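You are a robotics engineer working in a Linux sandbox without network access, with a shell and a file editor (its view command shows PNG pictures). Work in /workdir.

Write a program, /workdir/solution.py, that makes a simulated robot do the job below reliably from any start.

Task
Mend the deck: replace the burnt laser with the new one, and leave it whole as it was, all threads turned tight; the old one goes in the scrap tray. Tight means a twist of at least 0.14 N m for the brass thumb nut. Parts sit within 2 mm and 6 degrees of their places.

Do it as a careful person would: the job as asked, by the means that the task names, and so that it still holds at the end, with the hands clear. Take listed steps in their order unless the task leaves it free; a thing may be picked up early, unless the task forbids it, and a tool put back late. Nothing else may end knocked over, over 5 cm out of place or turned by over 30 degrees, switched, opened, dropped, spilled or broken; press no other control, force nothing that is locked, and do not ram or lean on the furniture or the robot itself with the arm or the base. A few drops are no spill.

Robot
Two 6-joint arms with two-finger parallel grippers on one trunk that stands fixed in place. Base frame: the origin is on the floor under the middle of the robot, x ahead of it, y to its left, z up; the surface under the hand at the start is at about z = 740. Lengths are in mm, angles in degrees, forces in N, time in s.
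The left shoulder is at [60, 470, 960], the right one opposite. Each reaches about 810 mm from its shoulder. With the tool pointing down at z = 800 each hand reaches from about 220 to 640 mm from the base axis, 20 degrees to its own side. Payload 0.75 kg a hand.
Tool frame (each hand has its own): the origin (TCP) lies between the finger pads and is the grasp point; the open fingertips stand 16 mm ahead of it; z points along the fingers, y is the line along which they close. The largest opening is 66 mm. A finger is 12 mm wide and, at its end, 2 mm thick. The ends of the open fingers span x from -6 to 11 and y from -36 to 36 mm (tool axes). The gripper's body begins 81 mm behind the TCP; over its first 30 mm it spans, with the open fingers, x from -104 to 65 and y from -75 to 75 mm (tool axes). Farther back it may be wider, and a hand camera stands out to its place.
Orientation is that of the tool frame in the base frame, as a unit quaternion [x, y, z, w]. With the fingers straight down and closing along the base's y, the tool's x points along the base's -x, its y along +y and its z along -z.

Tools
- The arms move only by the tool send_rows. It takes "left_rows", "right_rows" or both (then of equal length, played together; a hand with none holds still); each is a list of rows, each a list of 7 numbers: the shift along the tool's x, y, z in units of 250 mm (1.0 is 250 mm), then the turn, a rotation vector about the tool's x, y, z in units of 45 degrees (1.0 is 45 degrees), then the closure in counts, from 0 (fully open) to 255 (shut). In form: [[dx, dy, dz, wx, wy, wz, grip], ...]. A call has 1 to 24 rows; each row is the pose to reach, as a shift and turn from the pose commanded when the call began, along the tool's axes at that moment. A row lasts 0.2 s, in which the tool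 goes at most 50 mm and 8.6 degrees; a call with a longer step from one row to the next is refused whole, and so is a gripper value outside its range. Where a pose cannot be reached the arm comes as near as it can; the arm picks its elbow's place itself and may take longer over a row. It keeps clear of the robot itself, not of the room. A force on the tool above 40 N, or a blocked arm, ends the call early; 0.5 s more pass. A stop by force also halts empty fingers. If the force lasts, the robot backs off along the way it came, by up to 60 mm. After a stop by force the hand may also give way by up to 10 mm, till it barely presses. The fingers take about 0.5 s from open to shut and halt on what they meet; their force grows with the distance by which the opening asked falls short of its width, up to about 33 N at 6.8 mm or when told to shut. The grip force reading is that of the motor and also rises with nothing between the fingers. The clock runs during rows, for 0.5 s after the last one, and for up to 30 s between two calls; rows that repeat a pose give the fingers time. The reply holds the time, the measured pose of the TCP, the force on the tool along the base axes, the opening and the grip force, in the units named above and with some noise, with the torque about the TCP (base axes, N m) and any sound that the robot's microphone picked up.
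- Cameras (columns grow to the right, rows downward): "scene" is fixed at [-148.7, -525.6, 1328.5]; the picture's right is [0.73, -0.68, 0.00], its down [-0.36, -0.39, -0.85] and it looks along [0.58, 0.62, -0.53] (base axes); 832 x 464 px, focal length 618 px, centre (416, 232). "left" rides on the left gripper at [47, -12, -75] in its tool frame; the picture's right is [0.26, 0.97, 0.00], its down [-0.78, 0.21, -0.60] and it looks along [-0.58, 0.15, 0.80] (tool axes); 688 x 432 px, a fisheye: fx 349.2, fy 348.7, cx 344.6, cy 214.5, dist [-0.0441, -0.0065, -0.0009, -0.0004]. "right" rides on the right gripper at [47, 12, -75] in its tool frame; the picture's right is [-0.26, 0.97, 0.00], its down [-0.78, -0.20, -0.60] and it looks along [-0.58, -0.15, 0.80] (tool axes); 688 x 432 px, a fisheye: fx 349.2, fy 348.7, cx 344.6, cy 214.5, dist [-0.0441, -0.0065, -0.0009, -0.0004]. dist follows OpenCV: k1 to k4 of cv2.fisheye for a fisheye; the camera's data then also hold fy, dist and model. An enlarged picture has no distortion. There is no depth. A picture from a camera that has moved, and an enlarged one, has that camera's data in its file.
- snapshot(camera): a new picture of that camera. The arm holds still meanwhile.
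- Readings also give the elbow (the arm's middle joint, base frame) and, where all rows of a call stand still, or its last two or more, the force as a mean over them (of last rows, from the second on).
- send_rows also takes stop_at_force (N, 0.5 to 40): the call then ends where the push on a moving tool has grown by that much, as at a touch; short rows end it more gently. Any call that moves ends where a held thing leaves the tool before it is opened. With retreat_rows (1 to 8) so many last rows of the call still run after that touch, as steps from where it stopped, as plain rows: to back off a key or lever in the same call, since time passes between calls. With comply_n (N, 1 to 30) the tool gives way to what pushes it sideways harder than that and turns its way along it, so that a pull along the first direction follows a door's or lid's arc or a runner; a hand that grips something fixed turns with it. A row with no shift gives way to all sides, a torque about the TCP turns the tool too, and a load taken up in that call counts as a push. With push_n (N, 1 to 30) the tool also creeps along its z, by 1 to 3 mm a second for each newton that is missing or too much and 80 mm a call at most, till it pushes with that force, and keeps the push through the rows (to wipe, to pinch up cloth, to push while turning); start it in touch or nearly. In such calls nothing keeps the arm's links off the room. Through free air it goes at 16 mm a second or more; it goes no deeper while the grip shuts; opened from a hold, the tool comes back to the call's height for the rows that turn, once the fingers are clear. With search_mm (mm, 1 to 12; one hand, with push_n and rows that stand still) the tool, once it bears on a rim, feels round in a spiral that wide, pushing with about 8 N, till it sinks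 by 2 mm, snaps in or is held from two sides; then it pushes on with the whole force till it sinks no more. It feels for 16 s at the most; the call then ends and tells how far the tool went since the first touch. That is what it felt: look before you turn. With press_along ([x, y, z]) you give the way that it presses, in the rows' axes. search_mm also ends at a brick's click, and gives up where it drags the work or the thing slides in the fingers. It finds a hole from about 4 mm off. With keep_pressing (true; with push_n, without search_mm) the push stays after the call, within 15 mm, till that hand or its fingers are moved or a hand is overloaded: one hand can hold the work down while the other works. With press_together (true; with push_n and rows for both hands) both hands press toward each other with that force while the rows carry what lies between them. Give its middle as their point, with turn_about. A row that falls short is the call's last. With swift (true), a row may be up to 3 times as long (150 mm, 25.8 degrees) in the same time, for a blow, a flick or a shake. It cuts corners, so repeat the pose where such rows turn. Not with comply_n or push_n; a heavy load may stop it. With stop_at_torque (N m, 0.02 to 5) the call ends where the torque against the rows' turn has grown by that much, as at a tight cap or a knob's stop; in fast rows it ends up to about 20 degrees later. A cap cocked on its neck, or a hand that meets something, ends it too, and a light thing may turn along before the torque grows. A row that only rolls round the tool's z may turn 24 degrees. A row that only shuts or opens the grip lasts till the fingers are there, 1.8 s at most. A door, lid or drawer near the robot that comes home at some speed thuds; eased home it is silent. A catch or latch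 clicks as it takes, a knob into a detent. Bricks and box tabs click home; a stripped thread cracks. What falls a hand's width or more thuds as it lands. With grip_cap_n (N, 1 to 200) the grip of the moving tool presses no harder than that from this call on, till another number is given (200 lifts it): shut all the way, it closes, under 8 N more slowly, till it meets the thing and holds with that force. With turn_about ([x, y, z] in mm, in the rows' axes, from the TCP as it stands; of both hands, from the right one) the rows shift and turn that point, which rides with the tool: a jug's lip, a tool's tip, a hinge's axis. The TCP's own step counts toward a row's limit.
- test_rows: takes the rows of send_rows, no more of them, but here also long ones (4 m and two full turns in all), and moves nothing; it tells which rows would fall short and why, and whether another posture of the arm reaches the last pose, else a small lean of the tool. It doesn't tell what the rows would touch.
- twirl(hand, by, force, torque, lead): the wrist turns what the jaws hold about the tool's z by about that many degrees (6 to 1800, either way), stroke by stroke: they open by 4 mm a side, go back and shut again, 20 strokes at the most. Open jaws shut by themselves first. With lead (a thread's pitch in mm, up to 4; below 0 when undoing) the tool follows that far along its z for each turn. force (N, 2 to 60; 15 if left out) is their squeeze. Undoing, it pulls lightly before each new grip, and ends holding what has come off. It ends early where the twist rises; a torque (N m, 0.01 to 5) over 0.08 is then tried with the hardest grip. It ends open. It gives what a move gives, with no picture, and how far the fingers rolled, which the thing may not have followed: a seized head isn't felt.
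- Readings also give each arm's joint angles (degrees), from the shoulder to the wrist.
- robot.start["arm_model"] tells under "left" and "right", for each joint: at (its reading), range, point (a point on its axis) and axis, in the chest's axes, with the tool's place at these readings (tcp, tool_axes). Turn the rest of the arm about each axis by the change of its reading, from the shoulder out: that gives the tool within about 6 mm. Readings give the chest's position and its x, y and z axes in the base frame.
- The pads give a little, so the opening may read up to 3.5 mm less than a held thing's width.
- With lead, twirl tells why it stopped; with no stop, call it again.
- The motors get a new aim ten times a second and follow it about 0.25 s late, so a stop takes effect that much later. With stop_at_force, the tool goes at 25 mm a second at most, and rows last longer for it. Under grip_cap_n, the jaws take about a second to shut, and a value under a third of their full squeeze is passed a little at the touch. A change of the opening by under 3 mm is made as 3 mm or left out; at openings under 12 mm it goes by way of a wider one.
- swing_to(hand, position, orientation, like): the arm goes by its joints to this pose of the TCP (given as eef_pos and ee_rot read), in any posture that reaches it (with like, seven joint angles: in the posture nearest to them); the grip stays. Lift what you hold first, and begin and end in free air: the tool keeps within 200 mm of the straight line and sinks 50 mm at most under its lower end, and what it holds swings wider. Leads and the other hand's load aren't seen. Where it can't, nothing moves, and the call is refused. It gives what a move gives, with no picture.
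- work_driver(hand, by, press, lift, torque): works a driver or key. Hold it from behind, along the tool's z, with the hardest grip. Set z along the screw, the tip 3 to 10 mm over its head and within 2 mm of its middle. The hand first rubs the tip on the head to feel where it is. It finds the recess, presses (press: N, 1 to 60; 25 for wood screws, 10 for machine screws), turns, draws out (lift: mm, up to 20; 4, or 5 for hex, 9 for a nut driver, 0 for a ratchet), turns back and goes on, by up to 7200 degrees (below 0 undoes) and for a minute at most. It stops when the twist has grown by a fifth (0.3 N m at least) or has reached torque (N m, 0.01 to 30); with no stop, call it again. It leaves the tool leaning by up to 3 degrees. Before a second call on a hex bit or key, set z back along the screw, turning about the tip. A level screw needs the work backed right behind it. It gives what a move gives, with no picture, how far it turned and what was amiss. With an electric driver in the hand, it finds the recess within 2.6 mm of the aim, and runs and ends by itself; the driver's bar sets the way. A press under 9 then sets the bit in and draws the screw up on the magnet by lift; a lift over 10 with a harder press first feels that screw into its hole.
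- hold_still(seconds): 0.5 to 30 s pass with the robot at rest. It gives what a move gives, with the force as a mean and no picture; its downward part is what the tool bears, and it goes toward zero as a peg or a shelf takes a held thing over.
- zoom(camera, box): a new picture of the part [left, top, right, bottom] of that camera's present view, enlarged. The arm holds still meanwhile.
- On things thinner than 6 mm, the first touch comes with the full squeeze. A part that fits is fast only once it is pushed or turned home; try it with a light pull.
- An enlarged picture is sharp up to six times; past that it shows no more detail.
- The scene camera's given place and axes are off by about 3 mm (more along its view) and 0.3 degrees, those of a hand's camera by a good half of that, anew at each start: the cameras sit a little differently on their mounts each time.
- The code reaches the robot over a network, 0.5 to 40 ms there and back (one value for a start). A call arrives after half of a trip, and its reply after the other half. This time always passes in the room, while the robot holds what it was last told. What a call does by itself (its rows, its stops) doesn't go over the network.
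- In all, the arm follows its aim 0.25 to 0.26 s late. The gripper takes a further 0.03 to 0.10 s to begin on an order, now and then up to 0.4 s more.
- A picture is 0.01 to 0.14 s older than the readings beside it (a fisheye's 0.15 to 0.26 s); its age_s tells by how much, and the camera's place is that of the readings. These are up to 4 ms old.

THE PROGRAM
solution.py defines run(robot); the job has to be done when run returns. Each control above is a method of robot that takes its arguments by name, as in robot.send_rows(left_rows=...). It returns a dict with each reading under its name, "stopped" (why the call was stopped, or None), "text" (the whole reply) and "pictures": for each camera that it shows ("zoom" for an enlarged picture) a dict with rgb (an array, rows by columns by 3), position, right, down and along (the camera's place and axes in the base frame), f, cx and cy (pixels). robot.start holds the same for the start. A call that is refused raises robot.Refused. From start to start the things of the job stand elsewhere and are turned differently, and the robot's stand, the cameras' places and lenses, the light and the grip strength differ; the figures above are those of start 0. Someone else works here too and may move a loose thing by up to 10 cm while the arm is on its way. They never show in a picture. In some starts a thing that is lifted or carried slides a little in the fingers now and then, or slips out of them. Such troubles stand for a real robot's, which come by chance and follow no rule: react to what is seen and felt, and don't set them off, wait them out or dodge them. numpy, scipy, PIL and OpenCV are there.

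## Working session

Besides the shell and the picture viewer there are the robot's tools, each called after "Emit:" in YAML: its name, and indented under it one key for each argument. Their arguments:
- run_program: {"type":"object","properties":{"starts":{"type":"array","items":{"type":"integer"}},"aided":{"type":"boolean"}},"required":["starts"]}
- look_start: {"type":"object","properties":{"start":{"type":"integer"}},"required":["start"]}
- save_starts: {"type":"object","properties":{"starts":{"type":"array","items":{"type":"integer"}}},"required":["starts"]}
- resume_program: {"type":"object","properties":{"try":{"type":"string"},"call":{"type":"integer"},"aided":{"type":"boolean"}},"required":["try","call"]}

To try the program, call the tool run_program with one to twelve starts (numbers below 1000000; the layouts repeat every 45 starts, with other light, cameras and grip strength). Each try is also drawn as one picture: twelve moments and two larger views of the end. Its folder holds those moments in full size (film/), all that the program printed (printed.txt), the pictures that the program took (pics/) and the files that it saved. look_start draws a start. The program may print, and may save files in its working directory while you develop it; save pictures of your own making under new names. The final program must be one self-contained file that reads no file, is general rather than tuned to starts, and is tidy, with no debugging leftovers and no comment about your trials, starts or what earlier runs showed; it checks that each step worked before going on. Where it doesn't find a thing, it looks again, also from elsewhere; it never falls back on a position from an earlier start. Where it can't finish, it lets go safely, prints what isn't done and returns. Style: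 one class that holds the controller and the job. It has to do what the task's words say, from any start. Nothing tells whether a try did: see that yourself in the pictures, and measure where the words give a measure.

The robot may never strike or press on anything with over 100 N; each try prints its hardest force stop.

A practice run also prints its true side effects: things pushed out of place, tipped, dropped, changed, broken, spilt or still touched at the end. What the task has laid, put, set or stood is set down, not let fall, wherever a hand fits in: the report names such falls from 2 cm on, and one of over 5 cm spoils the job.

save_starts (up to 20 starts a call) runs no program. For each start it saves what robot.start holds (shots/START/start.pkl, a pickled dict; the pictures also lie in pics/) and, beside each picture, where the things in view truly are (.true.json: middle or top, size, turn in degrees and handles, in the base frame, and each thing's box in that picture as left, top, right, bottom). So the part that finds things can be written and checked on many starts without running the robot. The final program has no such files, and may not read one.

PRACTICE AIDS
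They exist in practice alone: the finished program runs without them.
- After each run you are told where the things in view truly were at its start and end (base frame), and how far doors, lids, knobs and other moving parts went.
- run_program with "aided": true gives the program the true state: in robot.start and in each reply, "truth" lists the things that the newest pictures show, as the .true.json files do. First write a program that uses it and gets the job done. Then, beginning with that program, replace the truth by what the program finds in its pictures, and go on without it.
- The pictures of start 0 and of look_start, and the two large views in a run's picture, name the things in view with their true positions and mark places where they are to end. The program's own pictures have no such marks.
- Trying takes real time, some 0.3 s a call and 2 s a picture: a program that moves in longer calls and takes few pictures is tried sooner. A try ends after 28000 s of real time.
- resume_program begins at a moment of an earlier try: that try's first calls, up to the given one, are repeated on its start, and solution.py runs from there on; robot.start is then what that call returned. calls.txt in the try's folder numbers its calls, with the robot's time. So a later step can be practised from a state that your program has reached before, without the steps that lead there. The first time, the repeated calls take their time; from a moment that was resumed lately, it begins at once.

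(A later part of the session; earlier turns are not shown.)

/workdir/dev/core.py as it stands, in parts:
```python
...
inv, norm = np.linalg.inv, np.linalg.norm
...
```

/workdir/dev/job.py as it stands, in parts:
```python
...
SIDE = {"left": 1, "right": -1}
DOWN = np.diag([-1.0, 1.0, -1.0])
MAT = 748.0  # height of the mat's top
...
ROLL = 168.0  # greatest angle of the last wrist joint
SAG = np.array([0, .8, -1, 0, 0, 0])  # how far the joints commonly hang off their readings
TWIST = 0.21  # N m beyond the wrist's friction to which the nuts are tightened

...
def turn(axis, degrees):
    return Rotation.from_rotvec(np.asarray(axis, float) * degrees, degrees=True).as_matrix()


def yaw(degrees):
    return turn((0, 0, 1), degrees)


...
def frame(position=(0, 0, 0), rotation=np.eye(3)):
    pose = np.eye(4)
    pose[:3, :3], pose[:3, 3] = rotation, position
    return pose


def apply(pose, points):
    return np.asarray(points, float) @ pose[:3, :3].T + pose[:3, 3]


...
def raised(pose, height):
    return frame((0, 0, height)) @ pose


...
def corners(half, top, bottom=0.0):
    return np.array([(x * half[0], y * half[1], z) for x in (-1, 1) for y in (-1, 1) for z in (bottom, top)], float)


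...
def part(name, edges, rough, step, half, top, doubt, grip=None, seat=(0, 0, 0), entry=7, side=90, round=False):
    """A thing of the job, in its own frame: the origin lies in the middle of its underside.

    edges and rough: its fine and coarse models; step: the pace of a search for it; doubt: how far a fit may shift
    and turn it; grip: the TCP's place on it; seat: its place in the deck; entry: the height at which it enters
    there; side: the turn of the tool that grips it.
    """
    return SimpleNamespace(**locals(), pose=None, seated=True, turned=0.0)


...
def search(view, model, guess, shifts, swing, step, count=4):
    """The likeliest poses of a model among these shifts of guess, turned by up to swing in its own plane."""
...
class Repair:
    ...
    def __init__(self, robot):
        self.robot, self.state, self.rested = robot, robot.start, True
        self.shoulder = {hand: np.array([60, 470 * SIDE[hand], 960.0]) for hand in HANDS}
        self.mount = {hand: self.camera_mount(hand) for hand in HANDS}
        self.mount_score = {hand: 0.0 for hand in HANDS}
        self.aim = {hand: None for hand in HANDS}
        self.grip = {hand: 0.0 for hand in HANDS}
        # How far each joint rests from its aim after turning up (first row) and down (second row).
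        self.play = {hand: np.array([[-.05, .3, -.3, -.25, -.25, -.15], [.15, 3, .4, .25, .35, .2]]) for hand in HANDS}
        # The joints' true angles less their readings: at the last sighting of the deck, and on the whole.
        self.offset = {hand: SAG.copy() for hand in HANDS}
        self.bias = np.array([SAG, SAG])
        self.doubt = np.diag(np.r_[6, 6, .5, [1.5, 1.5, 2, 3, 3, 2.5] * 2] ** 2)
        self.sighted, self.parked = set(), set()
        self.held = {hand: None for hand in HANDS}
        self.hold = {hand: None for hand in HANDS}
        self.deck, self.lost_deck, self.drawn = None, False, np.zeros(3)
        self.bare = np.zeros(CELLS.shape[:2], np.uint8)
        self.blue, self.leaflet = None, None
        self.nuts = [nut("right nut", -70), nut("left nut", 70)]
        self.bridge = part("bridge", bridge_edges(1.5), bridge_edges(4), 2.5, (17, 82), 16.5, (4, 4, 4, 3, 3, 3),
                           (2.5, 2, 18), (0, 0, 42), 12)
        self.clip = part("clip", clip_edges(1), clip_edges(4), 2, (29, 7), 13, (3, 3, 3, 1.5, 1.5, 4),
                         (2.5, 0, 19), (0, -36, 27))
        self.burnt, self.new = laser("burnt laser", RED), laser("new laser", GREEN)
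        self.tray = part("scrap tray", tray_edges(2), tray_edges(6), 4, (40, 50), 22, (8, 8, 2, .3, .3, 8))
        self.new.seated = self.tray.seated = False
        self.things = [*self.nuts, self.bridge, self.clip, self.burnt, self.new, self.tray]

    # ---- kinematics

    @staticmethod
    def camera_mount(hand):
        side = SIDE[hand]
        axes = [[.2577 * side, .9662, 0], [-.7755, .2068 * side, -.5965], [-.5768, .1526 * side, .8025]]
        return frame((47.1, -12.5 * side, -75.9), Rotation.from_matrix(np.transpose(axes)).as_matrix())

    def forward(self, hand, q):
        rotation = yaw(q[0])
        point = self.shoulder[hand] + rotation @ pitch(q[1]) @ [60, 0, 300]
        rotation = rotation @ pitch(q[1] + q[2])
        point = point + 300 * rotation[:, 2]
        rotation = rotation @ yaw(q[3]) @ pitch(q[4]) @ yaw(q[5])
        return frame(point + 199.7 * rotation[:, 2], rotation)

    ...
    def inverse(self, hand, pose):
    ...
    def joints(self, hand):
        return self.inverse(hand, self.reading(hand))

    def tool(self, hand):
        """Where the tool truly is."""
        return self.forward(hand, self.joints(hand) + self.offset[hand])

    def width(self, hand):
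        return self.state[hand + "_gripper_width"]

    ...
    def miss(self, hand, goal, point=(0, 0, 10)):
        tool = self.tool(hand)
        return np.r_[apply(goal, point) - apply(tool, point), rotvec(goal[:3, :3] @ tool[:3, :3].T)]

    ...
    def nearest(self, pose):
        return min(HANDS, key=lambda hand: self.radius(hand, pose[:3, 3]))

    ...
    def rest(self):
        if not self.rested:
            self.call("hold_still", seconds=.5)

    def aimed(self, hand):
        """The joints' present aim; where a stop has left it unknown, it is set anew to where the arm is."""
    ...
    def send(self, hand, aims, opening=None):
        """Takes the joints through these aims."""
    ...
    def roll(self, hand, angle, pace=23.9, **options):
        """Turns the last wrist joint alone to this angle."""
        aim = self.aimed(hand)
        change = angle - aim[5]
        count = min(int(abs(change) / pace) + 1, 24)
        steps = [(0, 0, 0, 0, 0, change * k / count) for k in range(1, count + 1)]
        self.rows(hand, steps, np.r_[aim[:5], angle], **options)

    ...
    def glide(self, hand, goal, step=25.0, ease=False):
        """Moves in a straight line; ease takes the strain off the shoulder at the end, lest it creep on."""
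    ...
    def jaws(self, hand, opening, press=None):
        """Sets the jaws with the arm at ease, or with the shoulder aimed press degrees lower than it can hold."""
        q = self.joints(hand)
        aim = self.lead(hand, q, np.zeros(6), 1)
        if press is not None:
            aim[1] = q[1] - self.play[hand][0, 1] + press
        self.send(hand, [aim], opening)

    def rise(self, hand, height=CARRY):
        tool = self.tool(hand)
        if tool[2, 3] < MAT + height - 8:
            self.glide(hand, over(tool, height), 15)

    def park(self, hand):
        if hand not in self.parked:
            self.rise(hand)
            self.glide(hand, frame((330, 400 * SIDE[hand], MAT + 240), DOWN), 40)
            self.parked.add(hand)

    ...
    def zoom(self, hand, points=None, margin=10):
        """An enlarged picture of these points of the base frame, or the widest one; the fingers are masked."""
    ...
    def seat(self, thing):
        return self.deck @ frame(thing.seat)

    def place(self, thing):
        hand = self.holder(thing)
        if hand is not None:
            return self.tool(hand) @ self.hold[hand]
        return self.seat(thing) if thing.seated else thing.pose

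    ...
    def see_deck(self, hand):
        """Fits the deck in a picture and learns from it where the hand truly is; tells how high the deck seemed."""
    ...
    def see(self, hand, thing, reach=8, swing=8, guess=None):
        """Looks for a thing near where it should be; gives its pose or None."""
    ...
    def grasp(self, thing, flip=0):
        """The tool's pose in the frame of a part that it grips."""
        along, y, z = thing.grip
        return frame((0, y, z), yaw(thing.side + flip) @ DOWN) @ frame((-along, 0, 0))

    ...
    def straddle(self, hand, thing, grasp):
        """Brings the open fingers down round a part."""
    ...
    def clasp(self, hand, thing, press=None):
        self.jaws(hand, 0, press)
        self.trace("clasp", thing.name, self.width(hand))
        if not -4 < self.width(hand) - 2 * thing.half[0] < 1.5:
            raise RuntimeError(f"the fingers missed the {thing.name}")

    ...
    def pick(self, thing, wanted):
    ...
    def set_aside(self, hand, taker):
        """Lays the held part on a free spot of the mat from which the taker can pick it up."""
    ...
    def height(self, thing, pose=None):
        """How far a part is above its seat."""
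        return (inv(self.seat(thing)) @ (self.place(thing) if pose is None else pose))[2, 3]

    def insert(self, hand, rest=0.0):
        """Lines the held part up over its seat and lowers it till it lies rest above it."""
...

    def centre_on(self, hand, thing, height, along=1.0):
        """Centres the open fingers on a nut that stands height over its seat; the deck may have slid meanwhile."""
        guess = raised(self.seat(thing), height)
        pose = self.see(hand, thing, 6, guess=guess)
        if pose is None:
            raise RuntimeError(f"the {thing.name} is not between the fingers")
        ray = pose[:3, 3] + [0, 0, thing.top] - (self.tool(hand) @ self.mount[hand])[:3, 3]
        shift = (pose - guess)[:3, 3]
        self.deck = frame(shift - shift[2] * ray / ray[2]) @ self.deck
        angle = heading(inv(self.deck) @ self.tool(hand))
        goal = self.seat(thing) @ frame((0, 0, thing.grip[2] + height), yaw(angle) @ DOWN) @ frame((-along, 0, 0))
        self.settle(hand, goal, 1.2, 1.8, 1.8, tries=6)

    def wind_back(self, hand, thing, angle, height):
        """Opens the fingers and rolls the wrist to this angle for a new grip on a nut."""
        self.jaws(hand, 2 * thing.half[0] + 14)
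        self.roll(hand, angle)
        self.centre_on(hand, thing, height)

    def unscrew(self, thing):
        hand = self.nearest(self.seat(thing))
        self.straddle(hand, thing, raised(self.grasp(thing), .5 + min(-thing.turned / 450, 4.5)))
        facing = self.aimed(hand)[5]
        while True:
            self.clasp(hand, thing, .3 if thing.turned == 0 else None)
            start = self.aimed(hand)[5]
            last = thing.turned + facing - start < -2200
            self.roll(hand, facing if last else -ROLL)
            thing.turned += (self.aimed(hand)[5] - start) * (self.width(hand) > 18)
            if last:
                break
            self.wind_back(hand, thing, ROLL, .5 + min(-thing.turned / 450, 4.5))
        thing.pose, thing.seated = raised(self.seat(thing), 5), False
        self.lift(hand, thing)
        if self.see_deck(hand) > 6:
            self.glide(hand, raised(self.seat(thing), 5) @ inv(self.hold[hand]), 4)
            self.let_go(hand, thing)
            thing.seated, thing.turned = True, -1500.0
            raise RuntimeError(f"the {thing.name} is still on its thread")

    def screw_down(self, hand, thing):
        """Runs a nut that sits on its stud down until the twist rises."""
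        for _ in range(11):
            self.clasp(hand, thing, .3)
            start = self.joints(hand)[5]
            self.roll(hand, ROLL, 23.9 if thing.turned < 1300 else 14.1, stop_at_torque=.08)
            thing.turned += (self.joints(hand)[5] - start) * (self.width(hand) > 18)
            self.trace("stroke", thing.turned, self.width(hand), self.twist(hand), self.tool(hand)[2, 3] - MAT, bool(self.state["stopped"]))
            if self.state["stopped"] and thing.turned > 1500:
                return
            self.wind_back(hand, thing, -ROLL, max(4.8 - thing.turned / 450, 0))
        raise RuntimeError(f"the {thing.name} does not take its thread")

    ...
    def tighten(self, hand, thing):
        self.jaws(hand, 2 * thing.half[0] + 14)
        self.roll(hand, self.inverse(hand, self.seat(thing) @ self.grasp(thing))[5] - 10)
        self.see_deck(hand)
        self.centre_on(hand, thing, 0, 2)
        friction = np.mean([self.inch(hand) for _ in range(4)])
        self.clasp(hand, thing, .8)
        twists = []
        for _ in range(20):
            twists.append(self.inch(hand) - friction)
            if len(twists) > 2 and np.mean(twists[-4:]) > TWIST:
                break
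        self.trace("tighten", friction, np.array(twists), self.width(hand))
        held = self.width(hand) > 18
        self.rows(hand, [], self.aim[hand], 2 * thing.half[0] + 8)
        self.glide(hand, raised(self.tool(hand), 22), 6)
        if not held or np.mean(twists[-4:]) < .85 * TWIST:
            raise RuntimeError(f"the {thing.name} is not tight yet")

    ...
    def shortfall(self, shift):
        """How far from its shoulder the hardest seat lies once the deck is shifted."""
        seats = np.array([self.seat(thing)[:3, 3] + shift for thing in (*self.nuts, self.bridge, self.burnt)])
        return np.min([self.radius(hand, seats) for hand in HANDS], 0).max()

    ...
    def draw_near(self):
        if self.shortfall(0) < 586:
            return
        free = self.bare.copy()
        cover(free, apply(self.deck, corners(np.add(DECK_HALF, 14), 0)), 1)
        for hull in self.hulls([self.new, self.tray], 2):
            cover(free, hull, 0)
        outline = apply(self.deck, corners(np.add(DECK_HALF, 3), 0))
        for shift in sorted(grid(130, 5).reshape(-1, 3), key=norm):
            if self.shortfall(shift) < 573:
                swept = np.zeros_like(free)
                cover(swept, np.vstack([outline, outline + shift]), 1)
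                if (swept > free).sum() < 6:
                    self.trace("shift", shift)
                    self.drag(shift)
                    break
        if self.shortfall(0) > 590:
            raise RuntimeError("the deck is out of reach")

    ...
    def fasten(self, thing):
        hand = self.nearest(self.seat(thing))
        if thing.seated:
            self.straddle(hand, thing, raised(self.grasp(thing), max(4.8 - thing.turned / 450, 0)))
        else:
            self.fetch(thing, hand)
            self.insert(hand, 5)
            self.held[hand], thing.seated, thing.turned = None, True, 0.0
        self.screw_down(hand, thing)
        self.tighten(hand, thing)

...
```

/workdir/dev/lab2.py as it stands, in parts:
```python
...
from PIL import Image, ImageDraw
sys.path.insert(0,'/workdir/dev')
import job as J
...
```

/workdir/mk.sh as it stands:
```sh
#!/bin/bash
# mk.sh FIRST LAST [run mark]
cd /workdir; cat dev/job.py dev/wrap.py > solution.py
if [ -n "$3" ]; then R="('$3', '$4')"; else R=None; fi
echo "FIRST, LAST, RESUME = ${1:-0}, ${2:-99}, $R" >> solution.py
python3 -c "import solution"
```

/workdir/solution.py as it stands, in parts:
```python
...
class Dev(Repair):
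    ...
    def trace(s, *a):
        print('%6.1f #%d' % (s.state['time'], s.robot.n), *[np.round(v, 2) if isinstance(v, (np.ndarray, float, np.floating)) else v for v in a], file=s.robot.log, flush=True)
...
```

```bash
cd /workdir && cat > dev/ed.py <<'E'
class Ed:
    def __init__(s,f='/workdir/dev/job.py'): s.f=f; s.s=open(f).read()
    def rep(s,a,b,n=1):
        assert s.s.count(a)==n,(a,s.s.count(a)); s.s=s.s.replace(a,b)
    def fn(s,name,new):
        """replace a whole function/method"""
        import re
        m=re.search(r'^( *)def %s\('%name,s.s,re.M); assert m,name
        ind=m[1]; e=re.search(r'\n\n+(?=%s\S)'%(' {0,%d}'%len(ind)),s.s[m.start():])
        end=m.start()+e.start() if e else len(s.s)
        if new is None: s.s=s.s[:m.start()]+s.s[m.start()+e.end():]
        else: s.s=s.s[:m.start()]+new.strip('\n')+s.s[end:]
    def before(s,name,new):
        import re
        m=re.search(r'^( *)def %s\('%name,s.s,re.M); assert m,name
        s.s=s.s[:m.start()]+new.strip('\n')+('\n\n' if m[1] else '\n\n\n')+s.s[m.start():]
    def save(s): open(s.f,'w').write(s.s)
E
python3 - <<'E'
import sys; sys.path.insert(0,'/workdir/dev')
from ed import Ed
e=Ed()
e.fn('unscrew','''
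    def unscrew(self, thing):
        """Undoes a nut and lifts it off. Near the thread's end it is tried with a lift before each new grip."""
        hand = self.nearest(self.seat(thing))
        self.straddle(hand, thing, raised(self.grasp(thing), self.standing(thing) + .5))
        for _ in range(12):
            self.wind_back(hand, thing, ROLL)
            self.clasp(hand, thing, .3)
            start = self.aimed(hand)[5]
            self.roll(hand, -ROLL if thing.turned > 200 else -100)
            thing.turned -= (start - self.aimed(hand)[5]) * (self.width(hand) > 18)
            if thing.turned < 70:
                thing.turned, low = 0.0, self.tool(hand)
                hold = inv(low) @ raised(self.seat(thing), self.standing(thing))
                self.glide(hand, raised(low, 15), 4)
                self.see_deck(hand)
                self.trace("nut height", self.height(thing, self.tool(hand) @ hold))
                if self.height(thing, self.tool(hand) @ hold) > 11:
                    self.held[hand], self.hold[hand], thing.seated = thing, hold, False
                    self.see(hand, thing)
                    return
                self.glide(hand, low, 4)
                self.see_deck(hand)
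        raise RuntimeError(f"the {thing.name} does not come off")
''')
e.before('centre_on','''
    @staticmethod
    def standing(thing):
        """How far a nut on its stud stands over its seat."""
        return max(THREAD - thing.turned, 0) / 450
''')
e.rep('def centre_on(self, hand, thing, height, along=1.0):','def centre_on(self, hand, thing, along=1.0):')
e.rep('a nut that stands height over its seat;','a nut on its stud;')
e.rep("guess = raised(self.seat(thing), height)\n        pose = self.see(hand, thing, 6","height = self.standing(thing)\n        guess = raised(self.seat(thing), height)\n        pose = self.see(hand, thing, 6")
e.rep("def wind_back(self, hand, thing, angle, height):","def wind_back(self, hand, thing, angle):")
e.rep("self.centre_on(hand, thing, height)","self.centre_on(hand, thing)")
e.rep("self.centre_on(hand, thing, 0, 2)","self.centre_on(hand, thing, 2)")
e.rep("self.wind_back(hand, thing, -ROLL, max(4.8 - thing.turned / 450, 0))","self.wind_back(hand, thing, -ROLL)")
e.rep("raised(self.grasp(thing), max(4.8 - thing.turned / 450, 0))","raised(self.grasp(thing), self.standing(thing))")
e.rep("seated=True, turned=0.0)","seated=True, turned=THREAD)")
e.rep("TWIST = 0.21","THREAD = 2170.0  # degrees by which a nut turns from the stud's tip to its seat\nTWIST = 0.21")
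e.rep("[[-.05, .3, -.3, -.25, -.25, -.15], [.15, 3, .4, .25, .35, .2]]","[[-.05, .3, -.1, -.25, -.35, -.15], [.15, 3, .7, .25, .3, .2]]")
e.rep("if self.shortfall(0) < 586:","if self.shortfall(0) < 570:")
e.save()
E
./mk.sh 2 3 026_start47 "take_off bridge"; cat >> solution.py <<'E'
MEET=np.array([330,0,MAT+210])
def tilted(hand,tilt,roll,back=0): return frame(MEET, turn((1,0,0),-SIDE[hand]*tilt)@yaw(roll)@DOWN)@frame((0,0,-back))
def go(d,hand,pose):
    q=d.inverse(hand,pose)-d.offset[hand]; d.trace('go',hand,q); d.send(hand,[q-d.play[hand].mean(0)]); d.rest(); d.trace('   e',d.joints(hand)-d.aim[hand],d.miss(hand,pose))
def wiggle(d,hand):
    a=d.aim[hand].copy()
    for s in (1,-1,1,-1):
        d.send(hand,[a+s*np.array([1,2.5,1.5,1.5,1.5,1.5])]); d.rest(); d.trace('  wig',hand,s,d.joints(hand),d.joints(hand)-d.aim[hand])
    d.send(hand,[a])
def MAIN(d):
    for thing in (d.bridge,d.clip,d.burnt):
        d.pick(thing,'right'); d.rise('right',200)
        d.glide('right',tilted('right',0,45,0)@frame((0,0,0)),35)
        d.glide('left',frame((330,220,MAT+230),DOWN),35)
        go(d,'right',tilted('right',45,90)); wiggle(d,'right'); 
        go(d,'left',tilted('left',45,0,70)); wiggle(d,'left')
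        pts=lambda:apply(d.place(thing),corners(np.add(thing.half,25),thing.top))
        d.zoom('left',pts())
        go(d,'right',tilted('right',45,0)); d.zoom('left',pts())
        go(d,'left',tilted('left',90,0,70)); wiggle(d,'left')
        go(d,'right',tilted('right',90,0)); wiggle(d,'right'); d.zoom('left',pts())
        go(d,'left',tilted('left',90,-90,25)); d.zoom('left',pts())
        if thing is d.burnt:
            d.jaws('left',50); go(d,'left',tilted('left',90,-90,26)); 
            for back in (40,34,28,22): go(d,'left',tilted('left',90,-90,back+0))
        go(d,'left',tilted('left',90,-90,90)); go(d,'left',frame((330,220,MAT+230),DOWN)); d.park('left')
        go(d,'right',tilted('right',45,45)); go(d,'right',tilted('right',0,90)); d.set_aside('right','right')
E
sed -i 's/go(d,.left.,tilted(.left.,90,-90,25)); d.zoom/go(d,"left",tilted("left",90,-90,55)); d.zoom/; s/; go(d,.left.,tilted(.left.,90,-90,26)); /; /' solution.py
```

```text
(no output)
```

Emit:
resume_program:
  try: "026_start47"
  call: 161
  aided: true

```text
start 47: the program crashed; ended at 256 s after 17 calls; force stops 0; side effects: drive bridge is still touched; picture: runs/029_start47/film.png
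truly, at the start (base frame, mm): new laser middle [379.0, -258.0, 756.0], turned -55.0 degrees; clamp bridge middle [365.0, -40.0, 798.0], turned -90.0 degrees; laser clip middle [365.0, -76.0, 782.0], turned -90.0 degrees; brass thumb nut middle [365.0, 30.0, 808.0], turned -90.0 degrees; brass thumb nut middle [365.0, -110.0, 808.0], turned -90.0 degrees; burnt laser middle [365.0, -66.0, 776.0], turned -90.0 degrees; scrap tray top [380.0, 175.0, 752.0], turned -90.0 degrees; scrap tray middle [380.0, 175.0, 759.0], turned -90.0 degrees; drive deck chassis middle [365.0, -40.0, 779.0], turned -90.0 degrees; blue job tray middle [325.0, -40.0, 767.0], turned -90.0 degrees; leaflet middle [580.0, -40.0, 873.0], turned -90.0 degrees
truly, at the end (base frame, mm): new laser middle [379.0, -258.0, 756.0], turned -55.0 degrees; clamp bridge middle [324.0, -11.0, 947.0], turned -135.0 degrees; laser clip middle [363.0, -75.0, 782.0], turned -89.0 degrees; brass thumb nut middle [408.0, 82.0, 755.0], turned 92.0 degrees; brass thumb nut middle [359.0, -160.0, 755.0], turned 93.0 degrees; burnt laser middle [363.0, -65.0, 776.0], turned -89.0 degrees; scrap tray top [380.0, 175.0, 752.0], turned -90.0 degrees; drive deck chassis middle [363.0, -39.0, 779.0], turned -89.0 degrees; blue job tray middle [325.0, -40.0, 767.0], turned -90.0 degrees; scrap tray middle [380.0, 175.0, 759.0], turned -90.0 degrees; leaflet middle [580.0, -40.0, 873.0], turned -90.0 degrees
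truly, parts that move: white parts box inner wall turns from 90 (shut) to 0 (open) degrees: 0 at the start, 0 to 0 on the way, 0 at the end
Traceback (most recent call last):
  File "solution.py", line 1280, in run
    try: globals().get('MAIN', Dev.work)(d)
         ~~~~~~~~~~~~~~~~~~~~~~~~~~~~~~~^^^
  File "solution.py", line 1298, in MAIN
    go(d,'right',tilted('right',45,90)); wiggle(d,'right');
    ~~^^^^^^^^^^^^^^^^^^^^^^^^^^^^^^^^^
  File "solution.py", line 1287, in go
    q=d.inverse(hand,pose)-d.offset[hand]; d.trace('go',hand,q); d.send(hand,[q-d.play[hand].mean(0)]); d.rest(); d.trace('   e',d.joints(hand)-d.aim[hand],d.miss(hand,pose))
                                                                 ~~~~~~^^^^^^^^^^^^^^^^^^^^^^^^^^^^^^^
  File "solution.py", line 486, in send
    self.rows(hand, [np.r_[step[:3, 3], rotvec(step[:3, :3])] for step in steps], batch[-1],
    ~~~~~~~~~^^^^^^^^^^^^^^^^^^^^^^^^^^^^^^^^^^^^^^^^^^^^^^^^^^^^^^^^^^^^^^^^^^^^^^^^^^^^^^^
  File "solution.py", line 1258, in rows
    try: Repair.rows(s, hand, steps, aim, opening, **o)
         ~~~~~~~~~~~^^^^^^^^^^^^^^^^^^^^^^^^^^^^^^^^^^^
  File "solution.py", line 471, in rows
    self.call("send_rows", **{hand + "_rows": np.array(rows).tolist()}, **options)
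    ~~~~~~~~~^^^^^^^^^^^^^^^^^^^^^^^^^^^^^^^^^^^^^^^^^^^^^^^^^^^^^^^^^^^^^^^^^^^^^
  File "solution.py", line 438, in call
    self.state = getattr(self.robot, name)(**arguments)
                 ~~~~~~~~~~~~~~~~~~~~~~~~~^^^^^^^^^^^^^
  File "solution.py", line 1234, in f
    out = getattr(s.r, name)(**k); s.n += 1; s.last = out
Refused: row 1 steps farther than a row can; nothing moved
```

```bash
cd /workdir && grep -v " est \|deck\|see \|settle" runs/029_start47/trace.txt | cut -c1-170 | head -42; echo ...; grep "stopped\|short\|row " runs/029_start47/trace.txt; grep -v " est \|deck\|see \|settle\|wig" runs/029_start47/trace.txt | cut -c1-170 | tail -22; python3 -c "
import sys; sys.path.insert(0,'dev'); import lab2
print([n for n,v in lab2.log('029_start47')[0].items() if v['hand']=='left'])"
```

```text
 247.7 #171 clasp bridge 33.2
 256.4 #177 go right [ 50.4   19.13  95.55  44.77  40.96 -68.83]
...
 247.7 #171 clasp bridge 33.2
 256.4 #177 go right [ 50.4   19.13  95.55  44.77  40.96 -68.83]
[]
```

```bash
cd /workdir && ls && wc -l dev/job.py dev/wrap.py && sed -n 1,420p dev/job.py
```

```text
cl.py
dev
ev.sh
m.sh
marks.py
mk.sh
mont.py
pics
runs
shots
solution.py
start0
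summ.py
 1224 dev/job.py
   58 dev/wrap.py
 1282 total
"""Replaces the burnt laser of a drive deck. Poses are 4 x 4 matrices; lengths are in mm, angles in degrees."""
from functools import partial
from types import SimpleNamespace

import cv2
import numpy as np
from numpy.linalg import inv, norm
from scipy.spatial.transform import Rotation

HANDS = ("left", "right")
SIDE = {"left": 1, "right": -1}
DOWN = np.diag([-1.0, 1.0, -1.0])
MAT = 748.0  # height of the mat's top
CELL = 3.0  # size of a cell of the mat's map
CARRY = 100.0  # height over the mat at which the TCP clears all that lies on it
REACH = 597.0  # greatest distance of the wrist from the shoulder at which the arm is worked
ROLL = 168.0  # greatest angle of the last wrist joint
SAG = np.array([0, .8, -1, 0, 0, 0])  # how far the joints commonly hang off their readings
THREAD = 2170.0  # degrees by which a nut turns from the stud's tip to its seat
TWIST = 0.21  # N m beyond the wrist's friction to which the nuts are tightened

# Contrasts across an edge, as weights of the picture's features (warmth, greenness, lightness).
WARM, GREEN, LIGHT, RED = (1, 0, 0), (-.3, .95, 0), (0, 0, 1), (.7, -.7, 0)
DARK, PALE, ANY = (.5, 0, -.85), (.7, 0, .7), (0, 0, 0)
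NEAR, FAR = 1, -1


# ---- geometry

def turn(axis, degrees):
    return Rotation.from_rotvec(np.asarray(axis, float) * degrees, degrees=True).as_matrix()


def yaw(degrees):
    return turn((0, 0, 1), degrees)


def pitch(degrees):
    return turn((0, 1, 0), degrees)


def frame(position=(0, 0, 0), rotation=np.eye(3)):
    pose = np.eye(4)
    pose[:3, :3], pose[:3, 3] = rotation, position
    return pose


def apply(pose, points):
    return np.asarray(points, float) @ pose[:3, :3].T + pose[:3, 3]


def rotvec(rotation):
    return Rotation.from_matrix(rotation).as_rotvec(degrees=True)


def heading(pose):
    return np.degrees(np.arctan2(-pose[0, 1], pose[1, 1]))


def flat(pose):
    """The pose laid level on the mat."""
    return frame((*pose[:2, 3], MAT), yaw(heading(pose)))


def blend(a, b, share):
    return frame(a[:3, 3] + share * (b[:3, 3] - a[:3, 3]), a[:3, :3] @ turn(rotvec(a[:3, :3].T @ b[:3, :3]), share))


def raised(pose, height):
    return frame((0, 0, height)) @ pose


def over(pose, height):
    return raised(pose, MAT + height - pose[2, 3])


def grid(reach, step):
    xs, ys = (np.arange(-(r // step), r // step + 1) * step for r in np.broadcast_to(reach, 2))
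    return np.stack(np.meshgrid(xs, ys, [0], indexing="ij"), -1)[:, :, 0]


def corners(half, top, bottom=0.0):
    return np.array([(x * half[0], y * half[1], z) for x in (-1, 1) for y in (-1, 1) for z in (bottom, top)], float)


# ---- edge models: a row holds a place, its tangent, its outward normal, its contrast and the side it shows from

def line(a, b, outward, contrast, step, facing=0):
    a, b = np.array(a, float), np.array(b, float)
    count = max(2, int(norm(b - a) / step))
    points = a + (b - a) * ((np.arange(count) + .5) / count)[:, None]
    return np.hstack([points, np.tile(np.r_[(b - a) / norm(b - a), outward, contrast, facing], (count, 1))])


def box(x0, x1, y0, y1, z, contrast, step, cut=0.0, facing=0):
    return np.vstack([line((x0, y0 + cut, z), (x0, y1 - cut, z), (-1, 0, 0), contrast, step, facing),
                      line((x1, y0 + cut, z), (x1, y1 - cut, z), (1, 0, 0), contrast, step, facing),
                      line((x0 + cut, y0, z), (x1 - cut, y0, z), (0, -1, 0), contrast, step, facing),
                      line((x0 + cut, y1, z), (x1 - cut, y1, z), (0, 1, 0), contrast, step, facing)])


def ring(x, y, z, radius, contrast, count=24, facing=0):
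    angle = np.arange(count) * 2 * np.pi / count
    outward = np.c_[np.cos(angle), np.sin(angle), 0 * angle]
    tangent = np.c_[-outward[:, 1], outward[:, 0], 0 * angle]
    return np.hstack([outward * radius + [x, y, z], tangent, outward, np.tile(np.r_[contrast, facing], (count, 1))])


def less(contrast):
    return tuple(-c for c in contrast)


def finger_edges(opening):
    edges = []
    for side in (-1, 1):
        y = side * (opening / 2 - .14)
        near, far, outer = np.array([[8.47, y, 14.67], [-1.28, y, 14.67], [8.47, y + side * 2.41, 14.67]])
        back, flank = np.array([-.35, side * .1, -1]), np.array([.2, side * .43, -1])
        edges += [line(near, far, (0, -side, 0), DARK, .6), line(far + back, far + 16 * back, (0, -side, 0), DARK, .8),
                  line(outer + flank, outer + 12 * flank, (1, 0, 1), DARK, .6)]
    return np.vstack(edges)


def laser_edges(stripes, step):
    edges = [box(11, 15.5, -17, 17, 17, stripes, step, .5), box(-15.5, -11, -17, 17, 17, stripes, step, .5),
             box(-7, 7, -18, -4, 17, WARM, step, .5), box(-10, 10, 1, 17, 17, less(LIGHT), step, .5)]
    lens = ring(0, 9, 17.3, 4.5, (-.9, 0, .4), int(max(8, 24 / step)))
    return np.vstack(edges + [lens] * (stripes == GREEN))


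def clip_edges(step):
    spans = ((-27, -19, 0, NEAR), (-14, 14, 10.7, NEAR), (19, 27, 0, NEAR), (-27, 27, 13, FAR))
    sides = [line((x0, y, z), (x1, y, z), (0, np.sign(y), 0), WARM, step, facing)
             for y in (-7, 7) for x0, x1, z, facing in spans]
    ends = [line((x, -5.5, z), (x, 5.5, z), (np.sign(x), 0, 0), WARM, step / 3, facing)
            for x in (-29, 29) for z, facing in ((0, NEAR), (13, FAR))]
    return np.vstack(sides + ends)


def bridge_edges(step):
    return np.vstack([box(-10, 10, -44, -4, 11, WARM, step), ring(0, 32, 16.5, 7, less(LIGHT), int(36 / step)),
                      box(-17, 17, -82, 82, 11, PALE, 2 * step, 2, FAR)])


def tray_edges(step):
    return np.vstack([box(-40, 40, -50, 50, z, RED, step, 7, facing) for z, facing in ((0, NEAR), (22, FAR))])


def part(name, edges, rough, step, half, top, doubt, grip=None, seat=(0, 0, 0), entry=7, side=90, round=False):
    """A thing of the job, in its own frame: the origin lies in the middle of its underside.

    edges and rough: its fine and coarse models; step: the pace of a search for it; doubt: how far a fit may shift
    and turn it; grip: the TCP's place on it; seat: its place in the deck; entry: the height at which it enters
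    there; side: the turn of the tool that grips it.
    """
    return SimpleNamespace(**locals(), pose=None, seated=True, turned=THREAD)


def nut(name, y):
    edges = np.vstack([ring(0, 0, 13.4, 10.4, PALE, 72, FAR), ring(0, 0, 14, 2.85, ANY, 30),
                       ring(0, 0, 14, 9.8, ANY, 48, NEAR), ring(0, 0, 13.4, 10.4, ANY, 48, NEAR)])
    return part(name, edges, ring(0, 0, 13.4, 10.4, WARM), 1.5, (11, 11), 14, (3, 3, 3, .5, .5, .01),
                (1, 0, 19.5), (0, y, 53), 9, -90 * np.sign(y), True)


def laser(name, stripes):
    return part(name, laser_edges(stripes, 1), laser_edges(stripes, 4), 1.8, (16, 19), 17, (4, 4, 4, 5, 5, 5),
                (2.5, 1, 25.5), (0, -26, 20))


DECK_HALF = (73, 86)
FEET = [(56 * a, 72 * b) for a in (-1, 1) for b in (-1, 1)]
OUTLINE = np.vstack([box(-73, 73, -86, 86, 22, WARM, 8)] + [ring(x, y, 19, 8, less(WARM), 6) for x, y in FEET])
CHASSIS = np.vstack([box(-73, 73, -86, 86, 22, PALE, 3), box(-71, 71, -84, 84, 22, less(LIGHT), 3)]
                    + [ring(x, y, 21.2, 4, PALE) for x, y in FEET])
DECK = np.vstack([CHASSIS, box(-39, 39, -50, -2, 27, LIGHT, 1.5, 2, FAR)])
HOUSING = np.array([(x, y, -81) for x in (-104, 65) for y in (-75, 75)], float)
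BENCH = frame((450, -20, MAT))
CELLS = apply(BENCH, grid((258, 480), CELL))


# ---- pictures

def shown(model, pose):
    """The edges of a model that show to a camera; pose: of the model in the camera's frame."""
    towards = inv(pose)[:3, 3] - model[:, :3]
    return model[model[:, 12] * (towards * model[:, 6:9]).sum(1) >= 0]


def features(rgb, blur):
    red, green, blue = cv2.split(cv2.GaussianBlur(rgb.astype(np.float32), (0, 0), blur))
    level = (red + green + blue) / 3 + 25
    return cv2.merge([(red - blue) / level, (1.4 * green - .7 * (red + blue)) / level, .8 * np.log(level)])


def sample(image, pixels):
    rows = pixels.reshape(-1, pixels.shape[-2], 2).astype(np.float32)
    parts = [cv2.remap(image, rows[k:k + 30000], None, cv2.INTER_LINEAR, borderMode=cv2.BORDER_REPLICATE)
             for k in range(0, len(rows), 30000)]
    return np.concatenate(parts).reshape(pixels.shape[:-1] + image.shape[2:])


def prepare(picture, pose=None):
    if pose is None:
        pose = frame(picture["position"], np.array([picture["right"], picture["down"], picture["along"]]).T)
    hidden = np.pad(np.zeros(np.array(picture["rgb"].shape[:2]) - 6, np.uint8), 3, constant_values=1)
    return dict(picture, pose=pose, smooth=features(picture["rgb"], .8), hidden=hidden)


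def project(view, points):
    centre = np.array([view["cx"] - .5, view["cy"] - .5], points.dtype)
    return points[..., :2] / np.maximum(points[..., 2:], 1) * float(view["f"]) + centre


def without(view, hulls):
    """The view with these convex bodies, given in the base frame, masked out."""
    hidden = view["hidden"].copy()
    for hull in hulls:
        pixels = project(view, apply(inv(view["pose"]), hull))
        cv2.fillConvexPoly(hidden, cv2.convexHull(np.clip(pixels, -3e4, 3e4).astype(np.int32)), 1)
    return dict(view, hidden=hidden)


def warmth(view, points):
    """The warmth of colour at these points of the base frame, and whether they show."""
    local = apply(inv(view["pose"]), points)
    pixels = project(view, local)
    return sample(view["smooth"], pixels)[..., 0], (sample(view["hidden"], pixels) == 0) & (local[..., 2] > 20)


def match_edges(view, model, pose, spread):
    """For each edge point, the picture's best edge within about spread pixels across it."""
    points = apply(pose, model[:, :3])
    pixels = project(view, points)
    along = project(view, points + .1 * model[:, 3:6] @ pose[:3, :3].T) - pixels
    outward = project(view, points + .1 * model[:, 6:9] @ pose[:3, :3].T) - pixels
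    normal = np.c_[-along[:, 1], along[:, 0]] / (norm(along, axis=1, keepdims=True) + 1e-9)
    normal *= np.sign((outward * normal).sum(1))[:, None]
    seen = (points[:, 2] > 20) & (sample(view["hidden"], pixels) == 0)
    reach = int(2.5 * spread + 3)
    steps = np.arange(-reach, reach + 1.0)
    profile = sample(view["smooth"], pixels[:, None] + steps[:, None] * normal[:, None])
    fall, contrast = (profile[:, :-2] - profile[:, 2:]) / 2, model[:, None, 9:12]
    fall = np.where(contrast.any(2), (fall * contrast).sum(2), .7 * norm(fall, axis=2))
    before, peak, after = fall[:, :-2], fall[:, 1:-1], fall[:, 2:]
    strength = np.where((peak >= before) & (peak > after) & (peak > .012), peak, 0)
    shift = steps[2:-2] + np.clip(.5 * (before - after) / np.minimum(before - 2 * peak + after, -1e-6), -.5, .5)
    quality = strength / (strength + .04) * np.exp(-.5 * (shift / spread) ** 2)
    best = np.arange(len(model)), quality.argmax(1)
    return points, normal, shift[best], quality[best] * seen, seen


def fit(view, model, guess, slack, doubt):
    """Refines a model's pose in the base frame and scores it.

    slack: how many pixels it may be off; doubt: the spread of its shift and turn, in its own axes.
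    """
    pose = inv(view["pose"]) @ guess
    centre, model = model[:, :3].mean(0), shown(model, pose)
    stiffness = np.diag(1 / np.r_[doubt[:3], np.radians(doubt[3:])] ** 2)
    total = np.zeros(6)
    for spread in [*np.geomspace(slack, 1.2, 2 + int(2.5 * np.log(slack))), 1.2]:
        points, normal, shift, quality, _ = match_edges(view, model, pose, spread)
        depth = np.maximum(points[:, 2:], 1)
        pull = np.c_[normal, -(normal * points[:, :2]).sum(1, keepdims=True) / depth] * view["f"] / depth @ pose[:3, :3]
        slope = np.hstack([pull, np.cross(model[:, :3] - centre, pull)])
        change = np.zeros(6)
        for _ in range(3):
            weight = quality / (1 + ((shift - slope @ change) / (.5 * spread)) ** 2) / 8
            change = np.linalg.solve(slope.T @ (slope * weight[:, None]) + stiffness,
                                     slope.T @ (weight * shift) - stiffness @ total)
        total += change
        rotation = Rotation.from_rotvec(change[3:]).as_matrix()
        pose = pose @ frame(change[:3] + centre - rotation @ centre, rotation)
    *_, quality, seen = match_edges(view, model, pose, 1.5)
    return view["pose"] @ pose, quality.sum() / max(seen.sum(), .3 * len(model))


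def search(view, model, guess, shifts, swing, step, count=4):
    """The likeliest poses of a model among these shifts of guess, turned by up to swing in its own plane."""
    pose, shifts = inv(view["pose"]) @ guess, shifts.reshape(-1, 3)
    scale = view["f"] / np.median(norm(apply(pose, shifts), axis=1))
    image = features(view["rgb"], max(.8, .35 * step * scale))
    clear = (1 - view["hidden"]).astype(np.float32)
    moved = (shifts @ pose[:3, :3].T).astype(np.float32)[:, None]
    pace = np.degrees(step / norm(model[:, :2], axis=1).max())
    angles = np.arange(-(swing // pace), swing // pace + 1) * pace
    scores = []
    for angle in angles:
        turned = pose @ frame(rotation=yaw(angle))
        edges = shown(model, pose @ frame(shifts.mean(0), yaw(angle)))
        inner, outer = (project(view, moved + apply(turned, edges[:, :3] + side * edges[:, 6:9]).astype(np.float32))
                        for side in (-.8 * step, .8 * step))
        contrast = ((sample(image, inner) - sample(image, outer)) * edges[:, 9:12].astype(np.float32)).sum(2)
        seen = sample(clear, inner) * sample(clear, outer)
        scores.append((np.clip(contrast / .3, -1, 1) * seen).sum(1) / (seen.sum(1) + .25 * len(edges)))
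    scores, found = np.array(scores), []
    for _ in range(count):
        a, s = np.unravel_index(scores.argmax(), scores.shape)
        if scores[a, s] > 0:
            found.append(guess @ frame(shifts[s], yaw(angles[a])))
        scores[np.ix_(np.abs(angles - angles[a]) < 2.5 * pace, norm(shifts - shifts[s], axis=1) < 2.5 * step)] = 0
    return found


def best_fit(view, model, guesses, step, doubt):
    """The best of the fits from these guesses, each off by up to about step, with its score."""
    fits = [fit(view, model, guess, max(3.0, .7 * step * view["f"] / norm((guess - view["pose"])[:3, 3])), doubt)
            for guess in guesses]
    return max(fits, key=lambda result: result[1], default=(None, 0.0))


# ---- the mat's map

def cover(cells, outline, value):
    """Sets the cells within the convex hull of these points."""
    index = (outline[:, 1::-1] - CELLS[0, 0, 1::-1]) / CELL
    cv2.fillConvexPoly(cells, cv2.convexHull(np.round(index).astype(np.int32)), value)


def footprint(thing, rotation):
    """The cells that a part and the open fingers round it cover, as a kernel."""
    local = grid(max(thing.half) + 20, CELL) @ rotation
    x, y = np.abs(local[..., 0]), np.abs(local[..., 1])
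    return ((x <= thing.half[0]) & (y <= thing.half[1]) | (x <= thing.half[0] + 12) & (y <= 9)).astype(np.uint8)


class Repair:
    """The arms' controller and the job. A step that goes wrong raises RuntimeError and is taken up again."""

    def __init__(self, robot):
        self.robot, self.state, self.rested = robot, robot.start, True
        self.shoulder = {hand: np.array([60, 470 * SIDE[hand], 960.0]) for hand in HANDS}
        self.mount = {hand: self.camera_mount(hand) for hand in HANDS}
        self.mount_score = {hand: 0.0 for hand in HANDS}
        self.aim = {hand: None for hand in HANDS}
        self.grip = {hand: 0.0 for hand in HANDS}
        # How far each joint rests from its aim after turning up (first row) and down (second row).
        self.play = {hand: np.array([[-.05, .3, -.1, -.25, -.35, -.15], [.15, 3, .7, .25, .3, .2]]) for hand in HANDS}
        # The joints' true angles less their readings: at the last sighting of the deck, and on the whole.
        self.offset = {hand: SAG.copy() for hand in HANDS}
        self.bias = np.array([SAG, SAG])
        self.doubt = np.diag(np.r_[6, 6, .5, [1.5, 1.5, 2, 3, 3, 2.5] * 2] ** 2)
        self.sighted, self.parked = set(), set()
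        self.held = {hand: None for hand in HANDS}
        self.hold = {hand: None for hand in HANDS}
        self.deck, self.lost_deck, self.drawn = None, False, np.zeros(3)
        self.bare = np.zeros(CELLS.shape[:2], np.uint8)
        self.blue, self.leaflet = None, None
        self.nuts = [nut("right nut", -70), nut("left nut", 70)]
        self.bridge = part("bridge", bridge_edges(1.5), bridge_edges(4), 2.5, (17, 82), 16.5, (4, 4, 4, 3, 3, 3),
                           (2.5, 2, 18), (0, 0, 42), 12)
        self.clip = part("clip", clip_edges(1), clip_edges(4), 2, (29, 7), 13, (3, 3, 3, 1.5, 1.5, 4),
                         (2.5, 0, 19), (0, -36, 27))
        self.burnt, self.new = laser("burnt laser", RED), laser("new laser", GREEN)
        self.tray = part("scrap tray", tray_edges(2), tray_edges(6), 4, (40, 50), 22, (8, 8, 2, .3, .3, 8))
        self.new.seated = self.tray.seated = False
        self.things = [*self.nuts, self.bridge, self.clip, self.burnt, self.new, self.tray]

    # ---- kinematics

    @staticmethod
    def camera_mount(hand):
        side = SIDE[hand]
        axes = [[.2577 * side, .9662, 0], [-.7755, .2068 * side, -.5965], [-.5768, .1526 * side, .8025]]
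        return frame((47.1, -12.5 * side, -75.9), Rotation.from_matrix(np.transpose(axes)).as_matrix())

    def forward(self, hand, q):
        rotation = yaw(q[0])
        point = self.shoulder[hand] + rotation @ pitch(q[1]) @ [60, 0, 300]
        rotation = rotation @ pitch(q[1] + q[2])
        point = point + 300 * rotation[:, 2]
        rotation = rotation @ yaw(q[3]) @ pitch(q[4]) @ yaw(q[5])
        return frame(point + 199.7 * rotation[:, 2], rotation)

    def wrist(self, hand, pose):
        return pose[:3, 3] - 199.7 * pose[:3, 2] - self.shoulder[hand]

    def inverse(self, hand, pose):
        upper, fore, crank = np.hypot(300, 60), 300.0, np.arctan2(60, 300)
        x, y, z = self.wrist(hand, pose)
        bend = np.arccos(np.clip((x * x + y * y + z * z - upper ** 2 - fore ** 2) / (2 * upper * fore), -1, 1))
        lift = np.arctan2(np.hypot(x, y), z) - np.arctan2(fore * np.sin(bend), upper + fore * np.cos(bend))
        q = np.degrees([np.arctan2(y, x), lift - crank, bend + crank])
        rest = (yaw(q[0]) @ pitch(q[1] + q[2])).T @ pose[:3, :3]
        return np.r_[q, np.degrees([np.arctan2(rest[1, 2], rest[0, 2]), np.arccos(rest[2, 2]),
                                    np.arctan2(rest[2, 1], -rest[2, 0])])]

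    def reading(self, hand):
        return frame(self.state[hand + "_eef_pos"], Rotation.from_quat(self.state[hand + "_ee_rot"]).as_matrix())

    def joints(self, hand):
        return self.inverse(hand, self.reading(hand))

    def tool(self, hand):
        """Where the tool truly is."""
        return self.forward(hand, self.joints(hand) + self.offset[hand])

    def width(self, hand):
        return self.state[hand + "_gripper_width"]

    def jacobian(self, hand, q, point):
        pose = self.forward(hand, q)
        moved = [self.forward(hand, q + nudge) for nudge in np.eye(6) * .01]
        return np.transpose([np.r_[apply(m, point) - apply(pose, point), rotvec(m[:3, :3] @ pose[:3, :3].T)]
                             for m in moved]) / .01

    def miss(self, hand, goal, point=(0, 0, 10)):
        tool = self.tool(hand)
        return np.r_[apply(goal, point) - apply(tool, point), rotvec(goal[:3, :3] @ tool[:3, :3].T)]

    def radius(self, hand, points):
        return norm(points[..., :2] - self.shoulder[hand][:2], axis=-1)

    def nearest(self, pose):
        return min(HANDS, key=lambda hand: self.radius(hand, pose[:3, 3]))

    def leaflet_gap(self, points):
        """How far these points keep from the leaflet, which leans back from behind the mat."""
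        return np.min(self.leaflet + .5 * (points[:, 2] - MAT) - points[:, 0])
```

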